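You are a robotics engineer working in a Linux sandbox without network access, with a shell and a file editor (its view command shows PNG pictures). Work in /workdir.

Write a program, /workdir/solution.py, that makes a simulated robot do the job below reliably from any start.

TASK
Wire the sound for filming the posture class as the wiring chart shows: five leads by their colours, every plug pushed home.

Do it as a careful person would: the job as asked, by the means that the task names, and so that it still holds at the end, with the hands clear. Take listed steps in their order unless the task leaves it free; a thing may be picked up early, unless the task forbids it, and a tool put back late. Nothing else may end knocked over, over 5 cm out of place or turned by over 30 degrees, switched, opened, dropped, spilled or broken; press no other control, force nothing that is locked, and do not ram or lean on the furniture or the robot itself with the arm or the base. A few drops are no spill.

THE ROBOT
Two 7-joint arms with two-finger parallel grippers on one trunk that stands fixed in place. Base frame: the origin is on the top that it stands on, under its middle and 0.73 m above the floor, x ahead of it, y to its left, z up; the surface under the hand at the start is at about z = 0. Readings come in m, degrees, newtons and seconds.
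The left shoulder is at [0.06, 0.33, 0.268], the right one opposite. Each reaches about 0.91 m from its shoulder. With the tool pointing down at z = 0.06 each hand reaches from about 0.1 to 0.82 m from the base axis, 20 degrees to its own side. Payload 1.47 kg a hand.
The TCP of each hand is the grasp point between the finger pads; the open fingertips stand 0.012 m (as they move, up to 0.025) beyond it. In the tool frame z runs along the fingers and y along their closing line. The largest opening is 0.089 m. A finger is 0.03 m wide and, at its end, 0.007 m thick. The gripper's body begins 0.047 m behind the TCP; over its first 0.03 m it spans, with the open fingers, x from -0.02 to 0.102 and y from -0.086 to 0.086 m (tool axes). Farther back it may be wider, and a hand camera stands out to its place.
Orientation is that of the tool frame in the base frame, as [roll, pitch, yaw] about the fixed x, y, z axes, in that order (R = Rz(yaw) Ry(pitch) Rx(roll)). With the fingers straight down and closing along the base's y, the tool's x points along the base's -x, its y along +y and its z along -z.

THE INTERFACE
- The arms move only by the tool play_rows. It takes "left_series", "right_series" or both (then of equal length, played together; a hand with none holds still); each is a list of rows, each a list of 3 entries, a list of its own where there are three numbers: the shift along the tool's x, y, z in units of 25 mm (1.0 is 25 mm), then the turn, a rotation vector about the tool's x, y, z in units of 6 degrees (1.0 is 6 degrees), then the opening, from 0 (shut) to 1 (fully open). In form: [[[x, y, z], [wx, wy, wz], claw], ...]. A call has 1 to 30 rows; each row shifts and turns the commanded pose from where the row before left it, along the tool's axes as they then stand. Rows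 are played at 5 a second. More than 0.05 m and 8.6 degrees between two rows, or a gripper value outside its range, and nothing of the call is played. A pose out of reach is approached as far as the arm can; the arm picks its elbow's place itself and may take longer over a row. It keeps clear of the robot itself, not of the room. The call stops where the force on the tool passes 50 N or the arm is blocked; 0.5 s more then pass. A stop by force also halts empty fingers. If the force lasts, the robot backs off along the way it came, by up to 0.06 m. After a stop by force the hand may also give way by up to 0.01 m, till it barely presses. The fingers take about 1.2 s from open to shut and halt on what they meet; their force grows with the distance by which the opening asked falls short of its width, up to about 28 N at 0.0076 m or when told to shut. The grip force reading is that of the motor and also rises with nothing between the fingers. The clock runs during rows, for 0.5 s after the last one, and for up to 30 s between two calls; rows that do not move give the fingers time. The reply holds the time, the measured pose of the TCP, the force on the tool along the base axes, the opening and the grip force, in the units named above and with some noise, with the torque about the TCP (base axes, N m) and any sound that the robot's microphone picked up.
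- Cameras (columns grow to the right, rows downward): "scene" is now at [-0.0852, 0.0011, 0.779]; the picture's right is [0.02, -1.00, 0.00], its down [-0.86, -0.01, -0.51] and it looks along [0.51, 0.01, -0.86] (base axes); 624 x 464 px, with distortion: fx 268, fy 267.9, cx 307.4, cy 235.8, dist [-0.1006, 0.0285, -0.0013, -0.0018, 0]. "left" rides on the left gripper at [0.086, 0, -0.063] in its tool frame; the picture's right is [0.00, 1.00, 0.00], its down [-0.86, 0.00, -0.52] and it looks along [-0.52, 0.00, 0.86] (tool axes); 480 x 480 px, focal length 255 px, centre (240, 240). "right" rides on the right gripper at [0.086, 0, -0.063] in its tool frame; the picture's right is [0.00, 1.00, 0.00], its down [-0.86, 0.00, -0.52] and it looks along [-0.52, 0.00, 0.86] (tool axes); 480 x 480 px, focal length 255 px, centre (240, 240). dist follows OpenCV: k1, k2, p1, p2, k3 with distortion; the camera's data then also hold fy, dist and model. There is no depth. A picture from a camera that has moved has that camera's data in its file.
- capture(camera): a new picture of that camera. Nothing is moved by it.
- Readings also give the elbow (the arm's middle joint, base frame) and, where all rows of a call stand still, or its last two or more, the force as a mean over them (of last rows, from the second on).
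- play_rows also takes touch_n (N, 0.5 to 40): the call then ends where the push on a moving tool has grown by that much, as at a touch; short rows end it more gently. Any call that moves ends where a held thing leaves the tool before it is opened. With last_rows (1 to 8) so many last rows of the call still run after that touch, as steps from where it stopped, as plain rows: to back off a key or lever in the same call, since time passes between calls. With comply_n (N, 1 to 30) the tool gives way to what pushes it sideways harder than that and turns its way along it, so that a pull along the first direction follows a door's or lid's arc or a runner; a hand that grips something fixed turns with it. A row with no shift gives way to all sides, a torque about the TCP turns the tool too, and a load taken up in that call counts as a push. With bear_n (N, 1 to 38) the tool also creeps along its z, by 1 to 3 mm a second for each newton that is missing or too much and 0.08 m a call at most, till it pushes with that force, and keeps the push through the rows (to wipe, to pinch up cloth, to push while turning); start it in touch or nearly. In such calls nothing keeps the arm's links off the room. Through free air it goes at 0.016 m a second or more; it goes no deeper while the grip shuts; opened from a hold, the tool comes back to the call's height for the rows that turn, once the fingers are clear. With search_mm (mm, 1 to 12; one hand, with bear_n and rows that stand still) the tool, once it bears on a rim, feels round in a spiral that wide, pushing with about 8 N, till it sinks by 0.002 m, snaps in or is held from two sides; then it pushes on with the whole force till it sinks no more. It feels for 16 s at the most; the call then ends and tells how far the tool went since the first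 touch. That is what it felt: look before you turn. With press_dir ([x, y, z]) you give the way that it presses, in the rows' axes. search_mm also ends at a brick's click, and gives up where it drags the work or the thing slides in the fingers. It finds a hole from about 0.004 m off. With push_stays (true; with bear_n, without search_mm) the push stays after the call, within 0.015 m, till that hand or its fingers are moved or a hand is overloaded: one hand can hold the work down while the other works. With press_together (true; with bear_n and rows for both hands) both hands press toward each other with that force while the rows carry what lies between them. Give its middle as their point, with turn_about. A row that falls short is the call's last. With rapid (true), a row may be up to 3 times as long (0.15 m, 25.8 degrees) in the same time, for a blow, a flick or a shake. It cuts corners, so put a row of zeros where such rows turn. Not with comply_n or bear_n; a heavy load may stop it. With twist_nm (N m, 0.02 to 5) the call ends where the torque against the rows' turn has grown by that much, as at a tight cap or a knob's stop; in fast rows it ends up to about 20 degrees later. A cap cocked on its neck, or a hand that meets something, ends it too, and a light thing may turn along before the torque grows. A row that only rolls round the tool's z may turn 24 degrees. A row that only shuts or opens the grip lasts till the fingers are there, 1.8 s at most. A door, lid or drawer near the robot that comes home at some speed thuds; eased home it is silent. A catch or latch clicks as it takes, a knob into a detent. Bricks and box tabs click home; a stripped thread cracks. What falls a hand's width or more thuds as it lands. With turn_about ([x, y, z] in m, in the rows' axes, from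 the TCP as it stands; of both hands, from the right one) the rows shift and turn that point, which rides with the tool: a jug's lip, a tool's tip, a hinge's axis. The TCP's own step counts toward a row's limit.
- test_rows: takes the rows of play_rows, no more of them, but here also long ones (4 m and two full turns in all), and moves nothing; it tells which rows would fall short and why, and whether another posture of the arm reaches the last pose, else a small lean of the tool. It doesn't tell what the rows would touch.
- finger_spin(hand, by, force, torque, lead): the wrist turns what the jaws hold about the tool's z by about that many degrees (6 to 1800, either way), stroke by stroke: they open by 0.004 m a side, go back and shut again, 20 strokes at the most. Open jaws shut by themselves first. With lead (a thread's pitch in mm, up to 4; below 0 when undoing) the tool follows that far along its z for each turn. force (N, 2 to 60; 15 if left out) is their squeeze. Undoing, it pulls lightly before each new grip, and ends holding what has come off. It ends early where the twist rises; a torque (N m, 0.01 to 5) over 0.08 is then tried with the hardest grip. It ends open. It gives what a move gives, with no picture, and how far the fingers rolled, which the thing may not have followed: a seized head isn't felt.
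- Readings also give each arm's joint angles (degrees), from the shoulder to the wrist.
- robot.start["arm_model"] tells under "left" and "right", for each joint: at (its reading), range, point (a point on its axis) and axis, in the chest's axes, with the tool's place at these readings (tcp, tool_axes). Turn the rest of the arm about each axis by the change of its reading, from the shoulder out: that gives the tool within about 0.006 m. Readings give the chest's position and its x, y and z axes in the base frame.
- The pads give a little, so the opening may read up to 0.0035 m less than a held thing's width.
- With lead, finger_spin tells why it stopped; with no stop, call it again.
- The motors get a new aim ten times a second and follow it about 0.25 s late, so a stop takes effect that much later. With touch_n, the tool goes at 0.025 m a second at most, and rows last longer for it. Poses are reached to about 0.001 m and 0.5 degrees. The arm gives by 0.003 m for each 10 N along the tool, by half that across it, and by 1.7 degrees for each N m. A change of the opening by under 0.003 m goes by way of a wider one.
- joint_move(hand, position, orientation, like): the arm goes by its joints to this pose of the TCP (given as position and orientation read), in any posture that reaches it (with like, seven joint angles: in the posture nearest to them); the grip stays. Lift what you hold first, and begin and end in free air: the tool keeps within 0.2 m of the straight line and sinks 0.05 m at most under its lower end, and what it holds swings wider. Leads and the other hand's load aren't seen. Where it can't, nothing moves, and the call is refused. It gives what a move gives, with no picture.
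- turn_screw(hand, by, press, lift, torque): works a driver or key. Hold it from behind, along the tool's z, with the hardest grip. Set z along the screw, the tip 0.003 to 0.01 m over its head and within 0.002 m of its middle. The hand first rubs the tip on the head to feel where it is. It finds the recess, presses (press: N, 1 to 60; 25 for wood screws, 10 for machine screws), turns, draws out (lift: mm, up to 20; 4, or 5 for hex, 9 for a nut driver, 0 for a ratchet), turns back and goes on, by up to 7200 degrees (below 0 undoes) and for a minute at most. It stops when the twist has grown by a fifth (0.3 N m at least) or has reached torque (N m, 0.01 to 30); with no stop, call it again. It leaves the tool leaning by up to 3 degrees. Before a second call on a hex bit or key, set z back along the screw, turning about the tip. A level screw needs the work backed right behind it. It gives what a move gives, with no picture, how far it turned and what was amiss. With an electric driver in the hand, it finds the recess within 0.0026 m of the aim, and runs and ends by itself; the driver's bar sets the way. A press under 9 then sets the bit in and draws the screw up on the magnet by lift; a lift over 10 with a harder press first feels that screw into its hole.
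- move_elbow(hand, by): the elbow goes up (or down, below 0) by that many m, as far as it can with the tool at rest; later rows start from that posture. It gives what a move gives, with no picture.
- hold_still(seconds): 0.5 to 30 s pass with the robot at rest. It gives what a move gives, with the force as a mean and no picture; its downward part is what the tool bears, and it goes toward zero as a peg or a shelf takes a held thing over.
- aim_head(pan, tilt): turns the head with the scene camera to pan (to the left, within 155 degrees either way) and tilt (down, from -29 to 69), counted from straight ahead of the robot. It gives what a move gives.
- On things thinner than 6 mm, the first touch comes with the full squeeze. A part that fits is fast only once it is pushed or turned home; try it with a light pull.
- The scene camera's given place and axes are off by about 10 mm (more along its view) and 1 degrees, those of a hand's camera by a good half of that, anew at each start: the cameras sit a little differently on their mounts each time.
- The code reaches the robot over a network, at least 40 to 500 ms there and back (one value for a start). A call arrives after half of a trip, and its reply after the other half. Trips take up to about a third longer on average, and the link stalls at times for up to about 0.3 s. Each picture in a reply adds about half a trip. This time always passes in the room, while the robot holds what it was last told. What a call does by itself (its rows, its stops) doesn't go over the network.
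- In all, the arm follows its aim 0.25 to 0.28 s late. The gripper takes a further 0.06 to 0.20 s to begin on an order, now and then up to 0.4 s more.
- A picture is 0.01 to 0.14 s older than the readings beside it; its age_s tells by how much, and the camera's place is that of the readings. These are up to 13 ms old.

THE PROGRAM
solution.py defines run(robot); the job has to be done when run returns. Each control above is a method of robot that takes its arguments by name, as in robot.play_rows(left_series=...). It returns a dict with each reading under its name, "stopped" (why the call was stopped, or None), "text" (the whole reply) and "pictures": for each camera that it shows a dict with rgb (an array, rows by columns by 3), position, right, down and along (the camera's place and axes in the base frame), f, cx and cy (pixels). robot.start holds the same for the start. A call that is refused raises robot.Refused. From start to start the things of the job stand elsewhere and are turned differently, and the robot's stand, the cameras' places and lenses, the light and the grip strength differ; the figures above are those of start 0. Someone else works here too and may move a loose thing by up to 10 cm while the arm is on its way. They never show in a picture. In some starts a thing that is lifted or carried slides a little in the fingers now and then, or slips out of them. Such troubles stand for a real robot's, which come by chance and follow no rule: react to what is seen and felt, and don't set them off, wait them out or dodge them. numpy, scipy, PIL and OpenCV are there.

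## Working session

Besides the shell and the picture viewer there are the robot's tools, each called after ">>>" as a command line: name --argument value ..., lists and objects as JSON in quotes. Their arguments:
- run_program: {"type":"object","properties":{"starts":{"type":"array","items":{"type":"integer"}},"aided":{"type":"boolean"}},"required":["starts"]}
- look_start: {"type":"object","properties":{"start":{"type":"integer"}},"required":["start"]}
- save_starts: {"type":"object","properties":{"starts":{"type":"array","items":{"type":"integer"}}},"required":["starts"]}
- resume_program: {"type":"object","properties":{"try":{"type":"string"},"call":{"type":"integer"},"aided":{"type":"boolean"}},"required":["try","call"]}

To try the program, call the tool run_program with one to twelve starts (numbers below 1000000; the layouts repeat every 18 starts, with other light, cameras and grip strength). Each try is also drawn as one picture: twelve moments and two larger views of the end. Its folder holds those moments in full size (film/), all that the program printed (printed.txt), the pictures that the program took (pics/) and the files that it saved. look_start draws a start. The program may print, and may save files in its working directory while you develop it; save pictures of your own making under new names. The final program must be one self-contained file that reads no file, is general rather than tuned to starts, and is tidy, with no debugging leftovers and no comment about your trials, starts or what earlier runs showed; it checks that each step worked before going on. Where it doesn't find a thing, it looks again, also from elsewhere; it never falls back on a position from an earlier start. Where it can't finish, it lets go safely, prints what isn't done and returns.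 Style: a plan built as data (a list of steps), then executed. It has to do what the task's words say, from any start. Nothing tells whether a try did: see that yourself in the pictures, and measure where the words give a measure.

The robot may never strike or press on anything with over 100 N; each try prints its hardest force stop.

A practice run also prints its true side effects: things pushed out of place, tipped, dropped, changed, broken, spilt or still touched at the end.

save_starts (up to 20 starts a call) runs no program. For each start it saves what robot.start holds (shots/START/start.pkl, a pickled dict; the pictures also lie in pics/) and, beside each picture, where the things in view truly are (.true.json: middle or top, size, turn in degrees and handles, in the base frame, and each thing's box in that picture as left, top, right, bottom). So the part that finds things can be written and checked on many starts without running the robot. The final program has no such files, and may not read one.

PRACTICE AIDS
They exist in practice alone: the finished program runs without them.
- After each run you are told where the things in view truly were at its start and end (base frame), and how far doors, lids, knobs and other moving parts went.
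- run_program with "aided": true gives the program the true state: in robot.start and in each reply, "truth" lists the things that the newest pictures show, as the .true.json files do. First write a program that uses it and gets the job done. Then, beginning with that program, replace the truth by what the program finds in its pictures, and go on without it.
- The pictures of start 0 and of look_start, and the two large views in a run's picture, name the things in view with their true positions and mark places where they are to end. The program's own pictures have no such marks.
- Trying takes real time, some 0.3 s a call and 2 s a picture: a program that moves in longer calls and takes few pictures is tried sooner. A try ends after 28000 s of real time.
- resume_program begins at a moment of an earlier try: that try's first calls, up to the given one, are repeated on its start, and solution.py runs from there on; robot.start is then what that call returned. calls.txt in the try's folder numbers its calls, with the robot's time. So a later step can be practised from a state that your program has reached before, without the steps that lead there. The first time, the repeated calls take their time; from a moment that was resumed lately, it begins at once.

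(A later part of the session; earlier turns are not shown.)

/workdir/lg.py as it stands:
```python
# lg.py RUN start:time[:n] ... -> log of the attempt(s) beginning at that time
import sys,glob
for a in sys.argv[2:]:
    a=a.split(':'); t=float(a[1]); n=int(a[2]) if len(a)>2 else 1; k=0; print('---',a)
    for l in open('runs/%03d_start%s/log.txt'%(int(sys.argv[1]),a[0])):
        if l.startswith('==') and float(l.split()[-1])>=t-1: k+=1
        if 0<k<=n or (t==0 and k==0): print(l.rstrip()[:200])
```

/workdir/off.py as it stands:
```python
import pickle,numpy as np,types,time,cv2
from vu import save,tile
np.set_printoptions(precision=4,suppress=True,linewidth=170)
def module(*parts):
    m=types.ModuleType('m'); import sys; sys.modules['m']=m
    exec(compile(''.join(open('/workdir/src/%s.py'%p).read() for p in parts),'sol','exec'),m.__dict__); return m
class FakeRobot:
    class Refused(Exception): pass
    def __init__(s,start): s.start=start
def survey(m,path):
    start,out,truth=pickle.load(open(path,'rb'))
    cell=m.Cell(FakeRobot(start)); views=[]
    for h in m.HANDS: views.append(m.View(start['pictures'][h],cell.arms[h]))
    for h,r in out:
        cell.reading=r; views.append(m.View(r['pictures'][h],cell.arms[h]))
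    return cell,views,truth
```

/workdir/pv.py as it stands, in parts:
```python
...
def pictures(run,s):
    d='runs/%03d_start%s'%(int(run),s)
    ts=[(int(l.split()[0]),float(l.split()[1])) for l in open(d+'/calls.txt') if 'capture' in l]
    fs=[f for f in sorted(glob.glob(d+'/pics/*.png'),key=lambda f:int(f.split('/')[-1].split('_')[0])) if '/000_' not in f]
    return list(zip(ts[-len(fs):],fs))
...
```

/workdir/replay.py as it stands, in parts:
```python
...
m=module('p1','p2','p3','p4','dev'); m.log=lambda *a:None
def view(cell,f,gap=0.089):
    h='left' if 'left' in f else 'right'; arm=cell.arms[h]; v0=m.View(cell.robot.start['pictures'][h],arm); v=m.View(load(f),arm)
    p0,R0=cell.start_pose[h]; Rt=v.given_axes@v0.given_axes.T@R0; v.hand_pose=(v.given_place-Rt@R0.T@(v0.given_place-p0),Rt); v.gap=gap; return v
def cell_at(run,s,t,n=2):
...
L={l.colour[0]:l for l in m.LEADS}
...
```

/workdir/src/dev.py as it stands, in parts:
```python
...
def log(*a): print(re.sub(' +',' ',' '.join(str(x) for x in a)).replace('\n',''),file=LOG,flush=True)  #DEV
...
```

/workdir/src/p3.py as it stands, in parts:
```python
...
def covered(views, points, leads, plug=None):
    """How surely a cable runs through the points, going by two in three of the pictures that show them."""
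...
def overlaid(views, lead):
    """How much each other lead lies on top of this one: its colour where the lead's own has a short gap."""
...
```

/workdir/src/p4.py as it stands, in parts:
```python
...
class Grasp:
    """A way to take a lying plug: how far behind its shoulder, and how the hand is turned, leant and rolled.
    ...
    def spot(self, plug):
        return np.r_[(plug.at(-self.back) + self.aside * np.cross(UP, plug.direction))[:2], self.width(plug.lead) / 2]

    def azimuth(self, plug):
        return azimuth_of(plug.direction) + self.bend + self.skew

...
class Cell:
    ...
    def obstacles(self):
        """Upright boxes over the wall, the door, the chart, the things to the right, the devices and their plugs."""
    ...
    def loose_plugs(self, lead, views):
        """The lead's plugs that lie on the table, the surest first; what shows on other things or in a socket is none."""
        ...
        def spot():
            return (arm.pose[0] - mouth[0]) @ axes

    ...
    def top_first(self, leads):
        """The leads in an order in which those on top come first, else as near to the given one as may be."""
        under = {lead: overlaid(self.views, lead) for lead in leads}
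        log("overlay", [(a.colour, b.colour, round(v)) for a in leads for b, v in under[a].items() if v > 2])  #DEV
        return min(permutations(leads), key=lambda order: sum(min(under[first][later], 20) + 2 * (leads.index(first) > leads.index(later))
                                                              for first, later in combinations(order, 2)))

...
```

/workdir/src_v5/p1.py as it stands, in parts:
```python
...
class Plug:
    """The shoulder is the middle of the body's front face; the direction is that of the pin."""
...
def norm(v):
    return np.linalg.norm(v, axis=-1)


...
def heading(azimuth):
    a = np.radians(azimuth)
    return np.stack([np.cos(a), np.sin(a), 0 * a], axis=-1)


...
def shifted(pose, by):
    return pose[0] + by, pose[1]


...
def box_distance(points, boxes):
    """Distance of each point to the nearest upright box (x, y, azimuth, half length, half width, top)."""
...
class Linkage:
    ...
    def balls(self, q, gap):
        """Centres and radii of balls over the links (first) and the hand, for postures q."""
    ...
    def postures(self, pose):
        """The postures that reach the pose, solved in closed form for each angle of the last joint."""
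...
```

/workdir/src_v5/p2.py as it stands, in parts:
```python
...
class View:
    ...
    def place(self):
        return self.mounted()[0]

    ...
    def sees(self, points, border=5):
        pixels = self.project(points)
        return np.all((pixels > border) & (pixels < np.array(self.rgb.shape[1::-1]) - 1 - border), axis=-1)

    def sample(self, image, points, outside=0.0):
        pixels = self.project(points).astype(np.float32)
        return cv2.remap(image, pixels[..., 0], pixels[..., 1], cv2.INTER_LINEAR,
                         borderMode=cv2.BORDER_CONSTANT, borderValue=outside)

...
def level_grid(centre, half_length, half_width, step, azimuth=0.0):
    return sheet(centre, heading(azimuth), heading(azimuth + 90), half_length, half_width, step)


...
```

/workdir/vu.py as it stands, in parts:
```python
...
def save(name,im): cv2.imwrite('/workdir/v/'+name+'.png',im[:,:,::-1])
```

View /workdir/v/a.png

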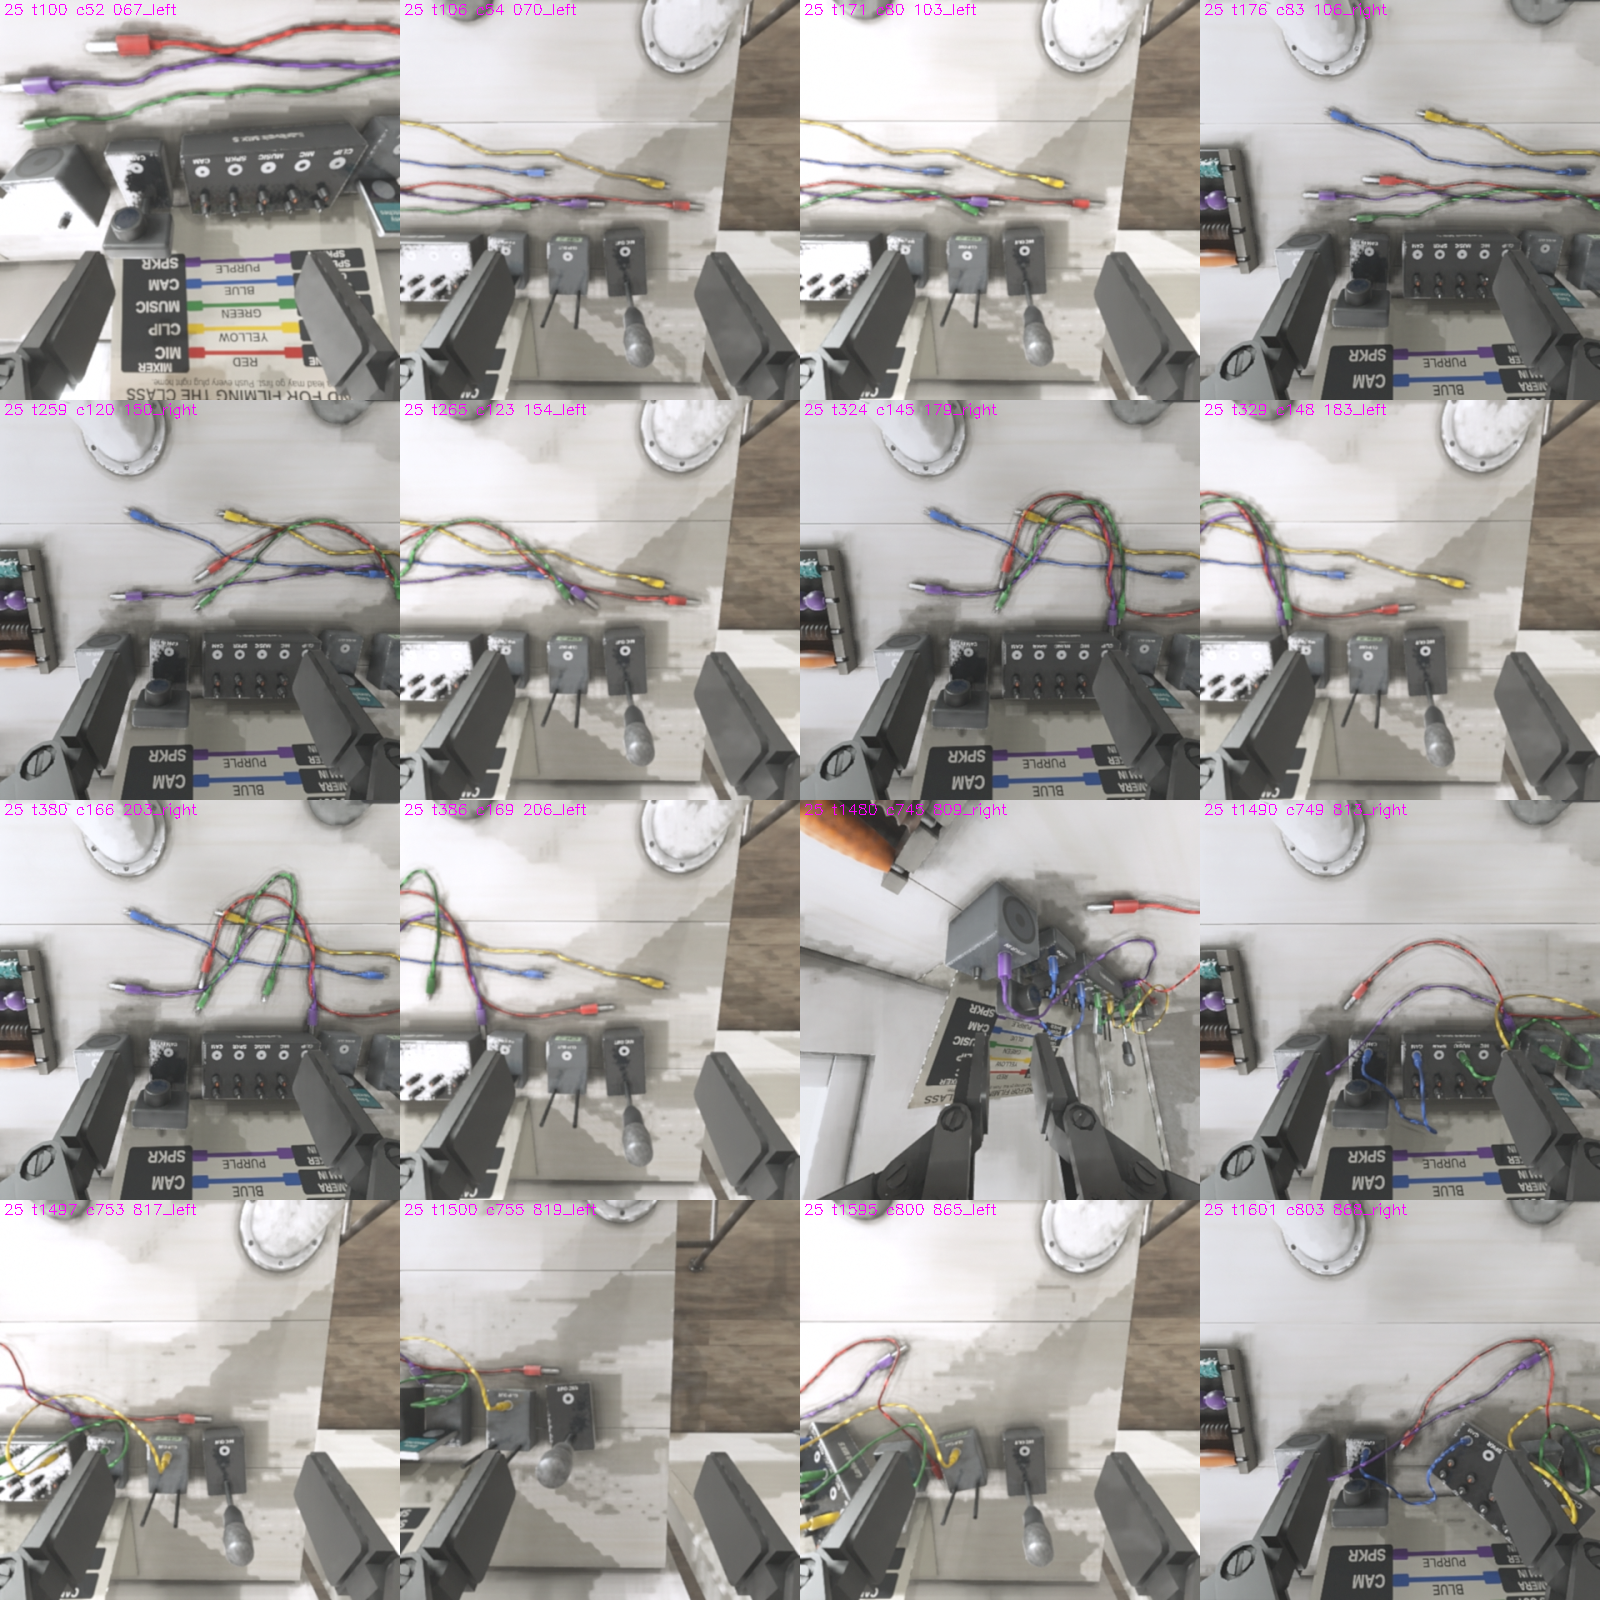

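```bash
cd /workdir && cat replay.py t30.py t31.py | head -90; ls runs | tr '\n' ' '
```

```text
from off import *
from vu import load
from pv import pictures
import os,re,sys
m=module('p1','p2','p3','p4','dev'); m.log=lambda *a:None
def view(cell,f,gap=0.089):
    h='left' if 'left' in f else 'right'; arm=cell.arms[h]; v0=m.View(cell.robot.start['pictures'][h],arm); v=m.View(load(f),arm)
    p0,R0=cell.start_pose[h]; Rt=v.given_axes@v0.given_axes.T@R0; v.hand_pose=(v.given_place-Rt@R0.T@(v0.given_place-p0),Rt); v.gap=gap; return v
def cell_at(run,s,t,n=2):
    cell=m.Cell(FakeRobot(pickle.load(open(f'shots/{s%18}/start.pkl','rb')))); cell.start_pose={h:a.pose for h,a in cell.arms.items()}
    P=pictures(run,s); c=f'v/cell{run}_{s}.pkl'; arms=list(cell.arms.values())
    if not os.path.exists(c):
        t0=[float(l.split()[-1]) for l in open(f'runs/{run:03d}_start{s}/log.txt') if l.startswith('==')][0]; V=[view(cell,f) for (_,tt),f in P if tt<t0][:18]
        S=[(v,p) for v in V for p in m.find_rings(v,np.array([0.45,0,0.045]),0.15,0.58,scales=(0.93,1.1))]
        for tol in (0.014,0.004): G=m.group_sightings(S,tol,2); m.calibrate(arms,G)
        K=m.name_sockets(m.group_sightings(S,0.002,2),.25)
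        pickle.dump(({k:(x.place,x.turn) for k,x in K.items()},[(a.mount,m.colour_cast([v for v in V if v.arm is a])) for a in arms]),open(c,'wb'))
    K,A=pickle.load(open(c,'rb')); cell.sockets={k:m.Socket(k,*x) for k,x in K.items()}
    for a,(mo,w) in zip(arms,A): a.mount,a.white=mo,w
    now=0
    for l in open(f'runs/{run:03d}_start{s}/log.txt'):
        if l.startswith('=='): now=float(l.split()[-1]); lead=[x for x in m.LEADS if x.colour==l.split()[1]][0]
        if now>=t-1: break
        if l.startswith('DONE'): cell.sockets[re.match(r'DONE (.*) (True|False)',l)[1]].lead=lead
    cell.views=[view(cell,f) for (c,tt),f in P if tt>t+.2 and load(f)['position'][2]>.3][:n]
    return cell
L={l.colour[0]:l for l in m.LEADS}
def why(cell,plug):
    out={}
    for g in m.SHIFTING_GRASPS:
        if not cell.has_room(g,plug): k='room'
        elif g.crowding(plug,cell.views)>60: k='crowd'
        else:
            pose=g.pose(plug); k=''
            for a in cell.arms.values():
                for i,(ps,mg) in enumerate(m.picking_stops(pose,pose[0][2]+.04)):
                    q=a.linkage.postures(ps)
                    if not len(q): k+=f' ik{i}'; break
                    th,ro=a.clearance(q[::3],gap=g.gap(plug.lead),other_at=m.Arm.PARKED)
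                    if not ((th>mg)&(ro>.005)).any(): k+=f' thing{i}' if not (th>mg).any() else f' robot{i}'; break
                else: k+=' ok'
        out[k]=out.get(k,0)+1
    return out
if __name__=='__main__':
  for a in sys.argv[2:]:
    s,t,c=a.split(':'); cell=cell_at(int(sys.argv[1]),int(s),float(t))
    for p in cell.loose_plugs(L[c],cell.views)[:2]:
        print(a,p.shoulder.round(3),round(m.azimuth_of(p.direction)),'dev %.3f'%m.box_distance(p.at(-.014),cell.device_boxes()),why(cell,p))
from replay import *
from functools import partial
def setq(cell,a,q):
    p,R=a.linkage.pose(np.array(q,float)); cell.reading={**cell.reading,a.name+'_joint angles':list(q),a.name+'_position':p,a.name+'_orientation':m.Rotation.from_matrix(R).as_euler('xyz',degrees=True),a.name+'_finger_gap':.055}
for s in (6,16):
    t0=[float(l.split()[-1]) for l in open(f'runs/023_start{s}/log.txt') if l.startswith('==')][0]
    cell=cell_at(23,s,t0); cell.look_further=lambda:None
    for a in cell.arms.values(): setq(cell,a,m.Arm.PARKED)
    socket,plug=cell.wedged_lead(); print(s,socket.label,socket.place.round(3),plug.lead.colour,plug.shoulder.round(3),m.azimuth_of(plug.direction))
    puller=cell.arms[m.HANDS[int(plug.shoulder[1]<socket.place[1])]]; holder=puller.other
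    mv=cell.plan_shifting(m.SHIFTING_GRASPS,[puller],[],plug,cell.views,None); print(puller.name,mv.grasp,mv.cost,mv.posture.round())
    pose=m.at_level(mv.grasp.pose(plug),.075); q,c=puller.options(pose,0.0005); q=q[m.norm(q-mv.posture).argmin()]; setq(cell,puller,q)
    print('pull goal ok',len(puller.options(m.shifted(pose,[-.05,.12*puller.side,0]),.0005)[0]))
    gap=2*m.PANELS[socket.label].blocks[0][2]+.008
    for lean in (-10,-20,-30):
        grip=np.r_[socket.place[:2],.031],m.leaning(socket.turn+180,lean)
        stops=[(m.shifted(grip,-grip[1][:,2]*.1),.015),(grip,-.002)]+[(m.held_aloft(holder,grip,t),-np.inf) for t in (0,30,60)]
        ch,co=holder.routes(stops,gap=gap); print(lean,[len(holder.options(p,mg,gap=gap)[0]) for p,mg in stops],len(ch),co.min() if len(co) else None, len(co) and len(next(holder.ways([ch[co.argmin(),0]]),(0,[]))[1]))
    for st in m.SURVEY_STANDS+m.MORE_SURVEY_STANDS+m.OVERVIEW_STANDS+m.MORE_OVERVIEW_STANDS:
        for a in cell.arms.values(): setq(cell,a,m.Arm.PARKED)
        (x,y,z),az,ti=st; print([len(a.options(m.camera_pose((x,y*a.side,z),az*a.side,ti))[0]) for a in cell.arms.values()],end=' ')
    print()
    cell.sockets={}
    for st in m.SURVEY_STANDS+m.MORE_SURVEY_STANDS:
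        (x,y,z),az,ti=st; print([len(a.options(m.camera_pose((x,y*a.side,z),az*a.side,ti))[0]) for a in cell.arms.values()],end=' ')
    print()
from replay import *
def setq(cell,a,q):
    p,R=a.linkage.pose(np.array(q,float)); cell.reading={**cell.reading,a.name+'_joint angles':list(q),a.name+'_position':p,a.name+'_orientation':m.Rotation.from_matrix(R).as_euler('xyz',degrees=True),a.name+'_finger_gap':.055}
def aloft(arm,grip,tilt,off): return grip[0]+off, m.axis_rotation(m.heading(0),np.radians(-arm.side*tilt))@grip[1]
for s in (6,16):
    t0=[float(l.split()[-1]) for l in open(f'runs/023_start{s}/log.txt') if l.startswith('==')][0]
    cell=cell_at(23,s,t0); cell.look_further=lambda:None
    for a in cell.arms.values(): setq(cell,a,m.Arm.PARKED)
    socket,plug=cell.wedged_lead(); print(s,{k:x.place.round(3).tolist() for k,x in cell.sockets.items()})
    puller=cell.arms[m.HANDS[int(plug.shoulder[1]<socket.place[1])]]; holder=puller.other
    gap=2*m.PANELS[socket.label].blocks[0][2]+.008
    base={k:x.place.copy() for k,x in cell.sockets.items()}
    for off in ([-.06,0,.095],[-.05,0,.13],[-.05,0,.15],[-.04,0,.15]):
     out=[]
     for d in ([0,0,0],[.03,0,0],[-.03,0,0],[0,.03,0],[0,-.03,0]):
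      for k,x in cell.sockets.items(): x.place=base[k]+d
002_start0 003_start1 004_start0 005_start13 006_start0 007_start0 007_start6 008_start0 008_start1 008_start10 008_start13 008_start16 008_start5 008_start6 009_start0 009_start5 010_start0 011_start0 011_start1 011_start13 011_start16 011_start5 011_start6 012_start0 013_start0 014_start0 015_start0 016_start0 016_start1 017_start0 018_start1 018_start10 018_start11 018_start12 018_start13 018_start16 018_start2 018_start3 018_start4 018_start5 018_start6 018_start7 019_start16 020_start6 021_start16 022_start6 023_start1 023_start10 023_start11 023_start12 023_start14 023_start16 023_start4 023_start5 023_start6 023_start7 023_start8 023_start9 024_start6 025_start6 026_start6 027_start6 028_start6 029_start11 030_start10 031_start9 032_start24 032_start34 033_start34 034_start34 035_start34 036_start34 037_start34 038_start34 039_start25 039_start27 039_start28 039_start29 039_start33 039_start35 
```

```bash
cd /workdir && for s in 27 28 29 33 35; do echo "#### $s"; grep -E "^move|^lay|^==|SETBACK|overlay|MOVED|SNAG|draw|STOP|survey|^stand" runs/039_start$s/log.txt | sed -E 's/\[[ 0-9.-]+\]$//' | cut -c1-100 | awk '/^==/{printf "\n%s",$0;next}{printf " | %s",$0}' | cut -c1-230; done
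```

```text
#### 27
 | stand (0.33, 0.25, 0.34) | stand (0.24, -0.17, 0.24) | stand (0.24, -0.17, 0.24) | stand (0.44, -0.3, 0.38) | stand (0.44, -0.3, 0.38) | stand (0.44, -0.3, 0.38) | stand (0.44, -0.3, 0.38) | survey {} | overlay [('green', 'purp
== green MUSIC OUT t 119.3 | move [0.24 0.071 0.006] 130 right G(22,-12,50,0) 15 17.2  | SETBACK plug the green lead into MUSIC OUT the right arm has no clear way
== green MUSIC OUT t 134.3 | move [0.24 0.071 0.006] 130 right G(14,180,0,0) None 1.1  | lay [0.256 0.12 0.006] 104
== green MUSIC OUT t 189.0 | move [0.257 0.125 0.006] 100 right G(22,6,50,0) 0 11.7 
== green MUSIC t 275.8 | move [ 0.288 -0.253 0.006] -90 right G(33,0,50,0) None 20.6  | SETBACK plug the green lead into MUSIC no hand can get at the green lead's end
== green MUSIC t 361.0 | SETBACK plug the green lead into MUSIC no hand can get at the green lead's end
== green MUSIC t 376.7 | draw out [ 0.299 -0.168 0.006] 80 10 22 | move [ 0.299 -0.168 0.006] -97 left G(129,0,0,0)C z51 None 5.7  | lay [ 0.25 -0.165 0.006] -72
== green MUSIC t 468.6 | move [ 0.279 -0.236 0.006] -80 left G(97,0,0,0)C z1 None 5.0  | lay [ 0.237 -0.03 0.006] -105
== green MUSIC t 518.4 | move [ 0.24 -0.03 0.006] -80 left G(22,-6,50,0) 0 15.8 
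== blue CAM IN t 613.3 | move [ 0.166 -0.292 0.006] -90 right G(22,0,50,0) None 6.8  | lay [ 0.269 -0.325 0.006] -118
== blue CAM IN t 676.3 | move [ 0.268 -0.329 0.006] -110 right G(22,0,50,0) -30 15.3 
== blue CAM t 775.7 | move [0.209 0.053 0.006] 150 right G(22,-12,50,0) -30 16.3  | lay [ 0.167 -0.005 0.006] 170
== blue CAM t 830.5 | move [ 0.164 -0.004 0.006] 170 right G(22,0,50,0) -15 8.1 
== yellow CLIP OUT t 923.6 | move [0.219 0.342 0.006] 80 left G(14,180,50,0) None 5.3 
== yellow CLIP t 1033.1 | move [ 0.146 -0.069 0.006] -140 right G(22,0,50,0) -15 7.7 
== purple SPKR IN t 1119.7 | move [ 0.244 -0.259 0.008] -110 right G(22,0,50,0) 45 13.9 
== purple SPKR t 1238.8 | move [0.259 0.013 0.008] 110 right G(22,0,50,0) -15 12.2 
== red MIC OUT t 1368.0 | move [0.236 0.221 0.008] 90 right G(22,0,50,0) 45 17.3  | SETBACK plug the red lead into MIC OUT the right arm has no clear way
== red MIC OUT t 1388.1 | move [0.235 0.221 0.008] 90 left G(22,0,50,0) 45 18.9 
== red MIC t 1501.4 | move [ 0.225 -0.19 0.008] -110 right G(22,0,50,0) -15 11.2  | overlay [('yellow', 'green', 18), ('red', 'yellow', 11), ('red', 'green', 34)] | overlay [('yellow', 'green', 18), ('red', 'yellow', 11), ('red', 
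#### 28
 | stand (0.33, 0.25, 0.34) | stand (0.24, -0.17, 0.24) | stand (0.24, -0.17, 0.24) | stand (0.44, -0.3, 0.38) | stand (0.44, -0.3, 0.38) | stand (0.44, -0.3, 0.38) | stand (0.44, -0.3, 0.38) | survey {} | overlay [('purple', 'red
== green MUSIC OUT t 105.5 | move [0.335 0.233 0.006] 80 right G(22,6,50,0) 0 11.1 
== green MUSIC t 184.5 | move [ 0.36 -0.199 0.006] -70 left G(6,0,0,0) None 1.8  | lay [ 0.276 -0.112 0.006] -98
== green MUSIC t 245.5 | move [ 0.274 -0.112 0.006] -100 left G(22,0,50,0) 15 11.3 
== blue CAM IN t 361.2 | move [ 0.15 -0.285 0.006] -110 right G(22,-6,50,0) -30 18.0  | lay [ 0.205 -0.235 0.006] -154
== blue CAM IN t 411.0 | move [ 0.203 -0.23 0.006] -150 left G(22,0,50,0) -30 10.5 
== blue CAM t 503.1 | move [0.279 0.111 0.006] 110 left G(33,0,50,0) None 3.6  | lay [0.245 0.115 0.006] 135
== blue CAM t 556.4 | move [0.257 0.108 0.006] 120 right G(22,6,50,0) -15 11.0 
== yellow CLIP OUT t 645.2 | move [0.209 0.312 0.006] 80 left G(22,12,50,0) 30 18.7 
== yellow CLIP t 748.4 | move [ 0.122 -0.033 0.006] -150 right G(22,0,50,0) 0 7.0 
== purple SPKR IN t 860.9 | stand (0.33, 0.25, 0.34) | survey {'SPKR': array([ 1., -0., -0.]), 'MIC OUT': array([-0., -0., -0.]), 'MIC': array([ 1., -0., - | move [ 0.308 -0.25 0.008] -120 left G(14,0,0,0) None 1.0  | lay [ 0.287 
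== purple SPKR IN t 1016.9 | stand (0.33, 0.25, 0.34) | survey {'SPKR': array([-0., -0., 0.]), 'MIC OUT': array([ 0., -0., -0.]), 'MIC': array([-0., -0., -0 | move [ 0.285 -0.245 0.008] -120 left G(22,0,50,0) -45 12.8 
== purple SPKR t 1214.2 | move [0.375 0.105 0.008] 90 right G(14,0,0,0) None 0.6  | lay [0.333 0.067 0.008] 91
== purple SPKR t 1267.4 | move [0.326 0.079 0.008] 120 right G(14,0,0,0) None 0.8 
== red MIC OUT t 1374.5 | move [0.285 0.232 0.008] 100 right G(22,6,50,0) 30 12.0 
== red MIC t 1501.4 | stand (0.33, 0.25, 0.34) | survey {'MIC': array([-0., 0., 0.])} | move [ 0.356 -0.205 0.008] -100 left G(14,0,0,0) None 0.6  | lay [ 0.313 -0.193 0.008] -95
== red MIC t 1622.8 | stand (0.33, 0.25, 0.34) | survey {'MIC': array([ 0., -0., -0.])} | move [ 0.311 -0.193 0.008] -100 left G(22,0,50,0) 0 9.2  | lay [ 0.293 -0.112 0.008] -100
== red MIC t 1740.3 | stand (0.33, 0.25, 0.34) | survey {'MIC': array([-0., 0., 0.])} | move [ 0.292 -0.112 0.008] -100 left G(22,0,50,0) 0 10.0  | overlay [('green', 'purple', 5), ('blue', 'purple', 71), ('purple', 'green', 4), (
#### 29
 | stand (0.33, 0.25, 0.34) | survey {} | overlay [('yellow', 'blue', 5)]
== green MUSIC OUT t 94.9 | move [0.294 0.18 0.006] 90 right G(22,0,50,0) 15 10.8 
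== green MUSIC t 202.3 | move [ 0.318 -0.19 0.006] -90 left G(14,0,0,0) None 0.8  | move [ 0.316 -0.189 0.006] -91 right G(22,12,50,0) -15 18.3 
== blue CAM IN t 366.7 | move [ 0.155 -0.248 0.006] -90 right G(78,0,30,0)C z1 None 8.2  | lay [ 0.18 -0.137 0.006] -115
== blue CAM IN t 451.1 | move [ 0.185 -0.139 0.006] -110 right G(22,0,50,0) -30 15.7 
== blue CAM t 558.4 | move [0.105 0.051 0.006] 160 left G(22,0,50,0) 0 9.5 
== yellow CLIP OUT t 651.4 | move [0.135 0.225 0.006] 90 right G(137,0,0,0)C z1 None 6.6  | lay [0.18 0.092 0.006] 115
== yellow CLIP OUT t 700.4 | move [0.178 0.094 0.006] 130 left G(22,0,50,0) 45 11.2 
== yellow CLIP t 771.6 | move [ 0.202 -0.127 0.006] -120 right G(6,0,50,0) None 3.3  | lay [ 0.179 -0.11 0.006] -117
== yellow CLIP t 818.6 | move [ 0.18 -0.111 0.006] -110 right G(22,0,50,0) 0 8.8 
== purple SPKR IN t 891.7 | stand (0.33, 0.25, 0.34) | survey {'MIC': array([0., 1., 0.]), 'SPKR': array([0., 1., 0.]), 'MIC OUT': array([ 0., -0., 0.]), ' | move [ 0.27 -0.23 0.008] -90 right G(22,0,50,0) 45 17.0 
== purple SPKR t 1024.3 | move [0.28 0.068 0.008] 110 left G(22,-6,50,0) 0 11.4 
== red MIC OUT t 1103.1 | move [0.208 0.327 0.008] 100 left G(22,0,50,0) -45 18.8 
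== red MIC t 1206.7 | move [ 0.251 -0.084 0.008] -100 right G(22,0,50,0) 0 9.3  | overlay [('yellow', 'red', 45), ('yellow', 'green', 6), ('red', 'yellow', 28)] | overlay [('yellow', 'red', 45), ('yellow', 'green', 6), ('red', 'ye
#### 33
 | stand (0.33, 0.25, 0.34) | survey {} | overlay [('yellow', 'blue', 3), ('purple', 'blue', 7), ('red', 'blue', 4)]
== green MUSIC OUT t 78.5 | move [0.313 0.2 0.006] 90 right G(14,0,0,0) None 0.7  | SETBACK plug the green lead into MUSIC OUT the green plug is not where it was seen
== green MUSIC OUT t 100.3 | move [0.313 0.2 0.006] 90 right G(14,180,0,0) None 1.4 
== green MUSIC t 236.3 | move [ 0.318 -0.211 0.006] -90 left G(22,0,50,0) 15 13.0  | STOP 274.7 play_rows stopped in row 4 (left hand): the arm was blocked (forearm on something outside | SETBACK plug the green lead into MUSIC the
== green MUSIC t 277.2 | move [ 0.32 -0.21 0.006] -90 right G(22,6,50,0) 0 17.8 
== blue CAM IN t 387.0 | move [ 0.291 -0.345 0.006] -80 right G(22,-12,50,0) -30 20.3  | lay [ 0.263 -0.328 0.006] -84
== blue CAM IN t 451.9 | move [ 0.266 -0.329 0.006] -80 right G(22,0,50,0) -30 17.2 
== blue CAM t 528.4 | move [0.189 0.075 0.006] 140 left G(22,0,50,0) 0 7.0 
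== yellow CLIP OUT t 665.7 | move [0.191 0.301 0.006] 90 left G(22,0,50,0) None 6.2  | lay [0.199 0.308 0.006] 113
== yellow CLIP OUT t 728.0 | move [0.201 0.309 0.006] 110 left G(22,0,50,0) 45 13.8 
== yellow CLIP t 812.9 | move [ 0.194 -0.093 0.006] -130 left G(22,0,50,0) 30 10.2 
== purple SPKR IN t 900.2 | move [ 0.267 -0.231 0.008] -90 right G(22,0,50,0) 45 14.5 
== purple SPKR t 995.9 | move [0.311 0.066 0.008] 100 right G(14,0,0,-10) None 3.9  | lay [0.194 0.036 0.008] 126
== purple SPKR t 1052.4 | move [0.195 0.039 0.008] 130 left G(22,0,50,0) 0 7.5 
== red MIC OUT t 1140.8 | move [0.239 0.348 0.008] 90 left G(22,0,50,0) -45 18.2 
== red MIC t 1231.4 | move [ 0.265 -0.088 0.008] -100 right G(22,0,50,0) 0 10.3  | overlay [('blue', 'purple', 7), ('purple', 'blue', 20)] | overlay [('blue', 'purple', 7), ('purple', 'blue', 20)] | overlay [('blue', 'purple', 7),
#### 35
 | stand (0.33, 0.25, 0.34) | stand (0.44, -0.3, 0.38) | stand (0.44, -0.3, 0.38) | stand (0.24, -0.17, 0.24) | stand (0.24, -0.17, 0.24) | stand (0.44, -0.3, 0.38) | stand (0.44, -0.3, 0.38) | survey {} | overlay [('blue', 'purpl
== green MUSIC OUT t 119.3 | move [0.379 0.319 0.006] 90 right G(14,0,0,0) None 1.0 
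== green MUSIC t 213.0 | move [ 0.351 -0.123 0.006] -90 left G(14,0,0,0) None 0.6  | lay [ 0.243 -0.075 0.006] -146
== green MUSIC t 268.2 | move [ 0.243 -0.077 0.006] -150 left G(22,0,50,0) 15 6.6 
== purple SPKR IN t 350.6 | stand (0.33, 0.25, 0.34) | survey {'SPKR': array([-0., -0., 0.]), 'CAM': array([-0., -0., 0.]), 'CLIP': array([-0., -0., -0.]), | move [ 0.314 -0.143 0.008] -90 left G(22,6,50,0) -30 15.6 
== purple SPKR t 516.0 | move [0.329 0.195 0.008] 100 right G(22,0,50,0) 0 10.3 
== blue CAM IN t 648.7 | move [ 0.249 -0.163 0.006] -80 right G(22,0,50,0) -30 17.2 
== blue CAM t 728.7 | move [0.202 0.159 0.006] 130 right G(22,0,50,0) -15 8.9 
== yellow CLIP OUT t 821.9 | move [0.204 0.289 0.006] 90 left G(22,-6,50,0) -45 19.8 
== yellow CLIP t 929.4 | move [0.183 0.001 0.006] -120 right G(22,0,50,0) 0 7.6 
== red MIC OUT t 1015.2 | stand (0.33, 0.25, 0.34) | survey {'MIC': array([ 0., -0., 0.]), 'MIC OUT': array([ 0., -0., -0.])} | move [0.272 0.369 0.008] 80 left G(22,6,50,0) -45 16.2  | SETBACK plug the red lead into MIC OUT the l
== red MIC OUT t 1172.5 | stand (0.33, 0.25, 0.34) | survey {'MIC': array([ 0., -0., -0.]), 'MIC OUT': array([-0., 0., -0.])} | move [0.265 0.394 0.008] 80 left G(14,180,25,0) None 3.7  | lay [0.301 0.256 0.008] 78
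== red MIC OUT t 1345.3 | stand (0.33, 0.25, 0.34) | survey {'MIC': array([-0., -0., 0.]), 'MIC OUT': array([ 0., -0., 0.])} | move [0.313 0.262 0.008] 50 right G(22,0,50,0) 30 13.5 
== red MIC t 1579.0 | move [ 0.261 -0.083 0.008] -110 right G(22,0,50,0) 15 10.8  | overlay [('purple', 'blue', 5)] | overlay [('purple', 'blue', 5)] | overlay [('purple', 'blue', 5)]
```

```bash
cd /workdir && python3 lg.py 39 33:236 | cut -c1-260; grep -n "STOP" runs/0{23,39}_*/log.txt | cut -c1-260; awk '$2>245 && $2<280' runs/039_start33/calls.txt; grep -h "^refused" runs/039*/log.txt | cut -c1-200
```

```text
--- ['33', '236']
== green MUSIC t 236.3
move [ 0.318 -0.211 0.006] -90 left G(22,0,50,0) 15 13.0 [ -21. 75. 77. 126. -108. 23. 29.]
close 0.95 0.007 [-1. 0. -0.] TRUE [-0.1 1.1 0. ] tilt 90
then G(22,6,50,0) 15 14.9 8
close 0.97 0.005 [ 0. -0. -0.] TRUE [-0.2 1.5 0. ] tilt 90
STOP 274.7 play_rows stopped in row 4 (left hand): the arm was blocked (forearm on something outside); the commanded pose is now the measured one
met [ 2. -2. 43.] stopped in row 4 (left hand): the arm was blocked (forearm on something outside); the commanded pose is now the measured one F=[0.0, 0.0, -0.1] gap=0.0207 the arm was bl
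SETBACK plug the green lead into MUSIC the hand met something over the green plug
runs/039_start33/log.txt:41:STOP 274.7 play_rows stopped in row 4 (left hand): the arm was blocked (forearm on something outside); the commanded pose is now the measured one
135 246.5 s joint_move
136 248.6 s joint_move
137 249.0 s capture
138 252.7 s joint_move
139 255.0 s joint_move
140 257.4 s joint_move
141 259.0 s play_rows
142 261.8 s joint_move
143 264.8 s joint_move
144 267.2 s joint_move
145 267.5 s capture
146 269.1 s play_rows
147 269.6 s capture
148 271.6 s play_rows
149 274.7 s play_rows
150 275.1 s capture
151 277.2 s play_rows
refused joint_move it found no way there; nothing moved [101. -62. -48. 166. -78. 94. -55.] [array([ -61., -20., -3., 125., -1., 76., -142.]), array([ 120., -62., -68., 151., -36., 120., -152.])] righ
refused joint_move it found no way there; nothing moved [-37. -22. 100. 134. -32. 19. -97.] [array([ -10., 13., 79., 111., -28., 68., -126.]), array([-67., -20., 2., 125., 0., 76., -76.])] left
refused joint_move it found no way there; nothing moved [ 10. -1. 67. 134. -47. 58. -58.] [array([ -61., -20., -3., 125., -1., 76., -142.]), array([ -4., 26., 66., 119., 1., 95., -147.])] right
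refused joint_move it found no way there; nothing moved [-74. 54. 127. 159. -73. 97. -43.] [array([ -26., 64., 100., 132., -43., 125., -152.]), array([ -61., -20., -3., 125., -1., 76., -141.])] left
refused joint_move it found no way there; nothing moved [-20. 36. 106. 139. -72. 87. -43.] [array([ -62., -20., -2., 125., -1., 76., -118.]), array([ -24., 56., 94., 125., -36., 118., -149.])] right
refused joint_move it found no way there; nothing moved [ 1. -14. 73. 139. -36. 49. -67.] [array([-64., -20., -1., 125., -1., 76., -26.]), array([ -8., 29., 86., 132., -48., 94., -118.])] right
refused joint_move it found no way there; nothing moved [ -10. 4. 77. 136. -15. 82. -113.] [array([ -62., -20., -3., 125., -1., 76., -129.]), array([ -14., 48., 86., 121., -26., 110., -147.])] right
refused joint_move it found no way there; nothing moved [ 2. -3. 73. 136. -52. 47. -67.] [array([ -61., -20., -3., 125., -1., 76., -150.]), array([ -8., 51., 84., 117., -26., 111., -144.])] right
refused joint_move it found no way there; nothing moved [ -1. 20. 83. 128. -63. 74. -49.] [array([ -62., -20., -3., 125., -1., 76., -142.]), array([ 5., 53., 79., 104., -40., 121., -161.])] right
refused joint_move it found no way there; nothing moved [-21. 25. 104. 137. -66. 78. -46.] [array([ -62., -20., -3., 125., -1., 76., -142.]), array([ -23., 70., 100., 125., -59., 135., -168.])] right
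refused joint_move it found no way there; nothing moved [ 13. 2. 64. 133. -57. 51. -64.] [array([ -7., 32., 66., 114., -5., 98., -147.]), array([ -62., -20., -3., 125., -1., 76., -142.])] left
refused joint_move it found no way there; nothing moved [ 13. 13. 69. 126. -57. 69. -52.] [array([ 14., 38., 58., 101., -14., 107., -153.]), array([ -61., -20., -3., 125., -1., 76., -142.])] left
refused joint_move it found no way there; nothing moved [ -4. 25. 89. 130. -66. 79. -46.] [array([ -62., -20., -3., 125., -1., 76., -142.]), array([ 1., 61., 83., 101., -41., 125., -152.])] right
refused joint_move it found no way there; nothing moved [ -8. 21. 84. 130. -73. 63. -61.] [array([ -61., -20., -3., 125., -1., 76., -142.]), array([ 2., 53., 76., 99., -34., 119., -155.])] right
```

```bash
cd /workdir && cat > t33.py <<'E'
from replay import *
import itertools
def t_first(run,s): return [float(l.split()[-1]) for l in open(f'runs/{run:03d}_start{s}/log.txt') if l.startswith('==')][0]
CASES=[(23,s) for s in (1,4,5,6,7,8,9,10,11,12,14,16)]+[(39,s) for s in (25,27,28,29,33,35)]+[(18,2),(18,3),(18,13),(17,0)]
if __name__=='__main__':
  for run,s in CASES:
    try: cell=cell_at(run,s,t_first(run,s))
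    except Exception as e: print(run,s,repr(e)); continue
    out=[]
    for lead in m.LEADS:
        for plug in cell.loose_plugs(lead,cell.views)[:2]:
            g=m.Grasp(); grid=m.level_grid(np.r_[g.spot(plug)[:2],.003],.012,.017,.001,g.azimuth(plug))
            c={o.colour[0]:round(m.covered(cell.views,grid,[o]).sum()) for o in m.LEADS if o!=lead}
            c={k:v for k,v in c.items() if v>5}
            if c: out.append(f"{lead.colour[0]}{'+' if plug.shoulder[1]>0 else '-'}:{c}")
    under={l:m.overlaid(cell.views,l) for l in m.LEADS}
    print(run,s,len(cell.views),' '.join(out),'| under',[(a.colour[0]+b.colour[0],round(v)) for a in m.LEADS for b,v in under[a].items() if v>2],''.join(l.colour[0] for l in cell.top_first(list(m.CHART))))
E
time python3 t33.py
```

```text
23 1 2  | under [('yb', 4)] gbypr
23 4 2 g-:{'b': 78} | under [('gb', 3)] bgypr
23 5 2 b+:{'r': 32} | under [] gbypr
23 6 2  | under [('gb', 3)] bgypr
23 7 2 g+:{'r': 94, 'p': 16} p+:{'r': 90} | under [('rp', 6)] gbypr
23 8 2 b+:{'y': 108} | under [] gbypr
23 9 2 p-:{'g': 14} | under [('gp', 13), ('pg', 18), ('pb', 3)] gbypr
23 10 2 g-:{'r': 53} | under [('rp', 6)] gbypr
23 11 2 y-:{'b': 75} b-:{'y': 152} | under [] gbypr
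23 12 2  | under [('pb', 5)] gbypr
23 14 2 b+:{'r': 115} p-:{'b': 37} | under [] gbypr
23 16 2 y-:{'r': 130, 'b': 58} | under [('rb', 16), ('rp', 6), ('pb', 30)] gbypr
39 25 2 g+:{'r': 81} | under [] gbypr
39 27 2 p-:{'g': 17} | under [('gb', 4), ('gp', 38), ('pg', 48), ('pb', 5)] bgypr
39 28 2 g-:{'r': 45} | under [('rp', 3), ('pr', 4)] gbypr
39 29 2 y-:{'b': 85} b-:{'y': 153} | under [] gbypr
39 33 2 b+:{'y': 95} p-:{'b': 124} | under [('yb', 3), ('pb', 2)] gbypr
39 35 2  | under [('bp', 4)] gbypr
18 2 2 p-:{'g': 10} | under [('gp', 18), ('pg', 4), ('pb', 4)] bypgr
18 3 2  | under [('rp', 5)] gbypr
18 13 2  | under [('rp', 3)] gbypr
17 0 2 b+:{'p': 26} | under [] gbypr
real	2m14.779s
user	2m9.813s
sys	0m8.530s
```

```bash
cd /workdir && cat > t34.py <<'E'
from replay import *
from vu import save,tile
import cv2
run,s=int(sys.argv[1]),int(sys.argv[2]); y0=float(sys.argv[3]); x0=float(sys.argv[4])
t0=[float(l.split()[-1]) for l in open(f'runs/{run:03d}_start{s}/log.txt') if l.startswith('==')][0]
cell=cell_at(run,s,t0); V=[view(cell,f) for (_,t),f in pictures(run,s) if t<t0+12]
g=m.level_grid(np.array([x0,y0,.004]),.045,.27,.00035); ims=[]
for v in V:
    if v.sees(g[::20,::20]).mean()>.75: ims.append(v.sample(v.rgb,g))
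print(len(V),len(ims)); save('a',np.concatenate(ims[:6]))
E
python3 t34.py 39 25 0.0 0.33; cat > t35.py <<'E'
from replay import *
cell=cell_at(39,33,236); a=cell.arms['left']
plug=m.Plug(L['g'],np.array([.317,-.211,.006]),m.heading(-90)); g=m.Grasp(.022,6,50,0)
pose=m.shifted(g.pose(plug),m.UP*.043); q=a.linkage.postures(pose); q0=np.array([-21,75,77,126,-108,23,29])
for qq in q[np.argsort(m.norm(q-q0))[:40:4]]:
    c,r=a.linkage.balls(qq,.02); print(qq.round(),c[3:9].round(2).tolist(),((m.box_distance(c,cell.obstacles())-r)[3:9]*1000).round())
print({k:s.place.round(3).tolist() for k,s in cell.sockets.items()})
E
python3 t35.py | cut -c1-330
```

```text
19 8
[ -20.   82.   74.  125. -127.   29.   44.] [[0.35, 0.38, 0.29], [0.42, 0.33, 0.28], [0.4, 0.25, 0.25], [0.38, 0.19, 0.23], [0.36, 0.12, 0.21], [0.35, 0.05, 0.19]] [37. 27. 36. 70. 59. 71.]
[ -18.   76.   72.  124. -128.   24.   50.] [[0.35, 0.37, 0.32], [0.42, 0.31, 0.31], [0.4, 0.24, 0.28], [0.38, 0.18, 0.25], [0.37, 0.11, 0.22], [0.35, 0.05, 0.19]] [66. 59. 61. 88. 69. 73.]
[ -16.   70.   69.  123. -129.   19.   56.] [[0.35, 0.36, 0.35], [0.41, 0.3, 0.34], [0.4, 0.23, 0.3], [0.38, 0.17, 0.27], [0.37, 0.11, 0.23], [0.36, 0.04, 0.2]] [91. 81. 77. 92. 78. 77.]
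[ -26.  107.   82.  129. -128.   48.   26.] [[0.33, 0.41, 0.17], [0.39, 0.35, 0.15], [0.37, 0.27, 0.16], [0.36, 0.2, 0.16], [0.34, 0.13, 0.17], [0.32, 0.06, 0.18]] [ -6. -59.  -2.  16.  37.  72.]
[  -9.   59.   63.  120. -138.   11.   74.] [[0.33, 0.33, 0.4], [0.4, 0.27, 0.39], [0.39, 0.21, 0.34], [0.38, 0.15, 0.3], [0.37, 0.09, 0.26], [0.37, 0.03, 0.21]] [144. 118. 101.  98. 106.  93.]
[ -56.  -48.  112.  130.  129.   53. -115.] [[-0.03, 0.11, 0.45], [0.01, 0.03, 0.45], [0.07, 0.02, 0.4], [0.12, 0.01, 0.35], [0.17, -0.01, 0.3], [0.23, -0.02, 0.25]] [464. 454. 382. 320. 254. 179.]
[ -78.  -29.  138.  127.  126.   35. -130.] [[0.06, 0.15, 0.51], [0.1, 0.07, 0.51], [0.14, 0.05, 0.45], [0.17, 0.02, 0.39], [0.21, -0.0, 0.33], [0.24, -0.03, 0.27]] [419. 431. 372. 324. 260. 185.]
[  43.   24.   20.  122.  131.   16. -154.] [[0.17, 0.21, 0.52], [0.21, 0.13, 0.53], [0.23, 0.08, 0.46], [0.24, 0.05, 0.4], [0.25, 0.0, 0.34], [0.27, -0.04, 0.28]] [339. 342. 298. 265. 236. 179.]
[  62.   22.   -0.  124.  128.   22. -145.] [[0.14, 0.19, 0.52], [0.18, 0.11, 0.53], [0.2, 0.07, 0.46], [0.22, 0.04, 0.4], [0.24, 0.0, 0.34], [0.26, -0.04, 0.28]] [366. 372. 323. 285. 252. 183.]
[-46. -77. 100. 133. 139.  73. -97.] [[-0.1, 0.09, 0.33], [-0.07, 0.01, 0.32], [0.01, 0.01, 0.3], [0.08, 0.0, 0.28], [0.15, -0.0, 0.26], [0.22, -0.01, 0.24]] [441. 422. 352. 293. 232. 167.]
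{'MIC': [0.364, 0.028, 0.049], 'MUSIC': [0.366, -0.01, 0.048], 'MUSIC OUT': [0.363, 0.16, 0.033], 'CAM': [0.37, -0.086, 0.049], 'SPKR': [0.368, -0.048, 0.049], 'CLIP': [0.362, 0.066, 0.049], 'CLIP OUT': [0.379, 0.252, 0.039], 'MIC OUT': [0.374, 0.342, 0.043], 'CAM IN': [0.372, -0.182, 0.031], 'SPKR IN': [0.402, -0.301, 0.072]}
```

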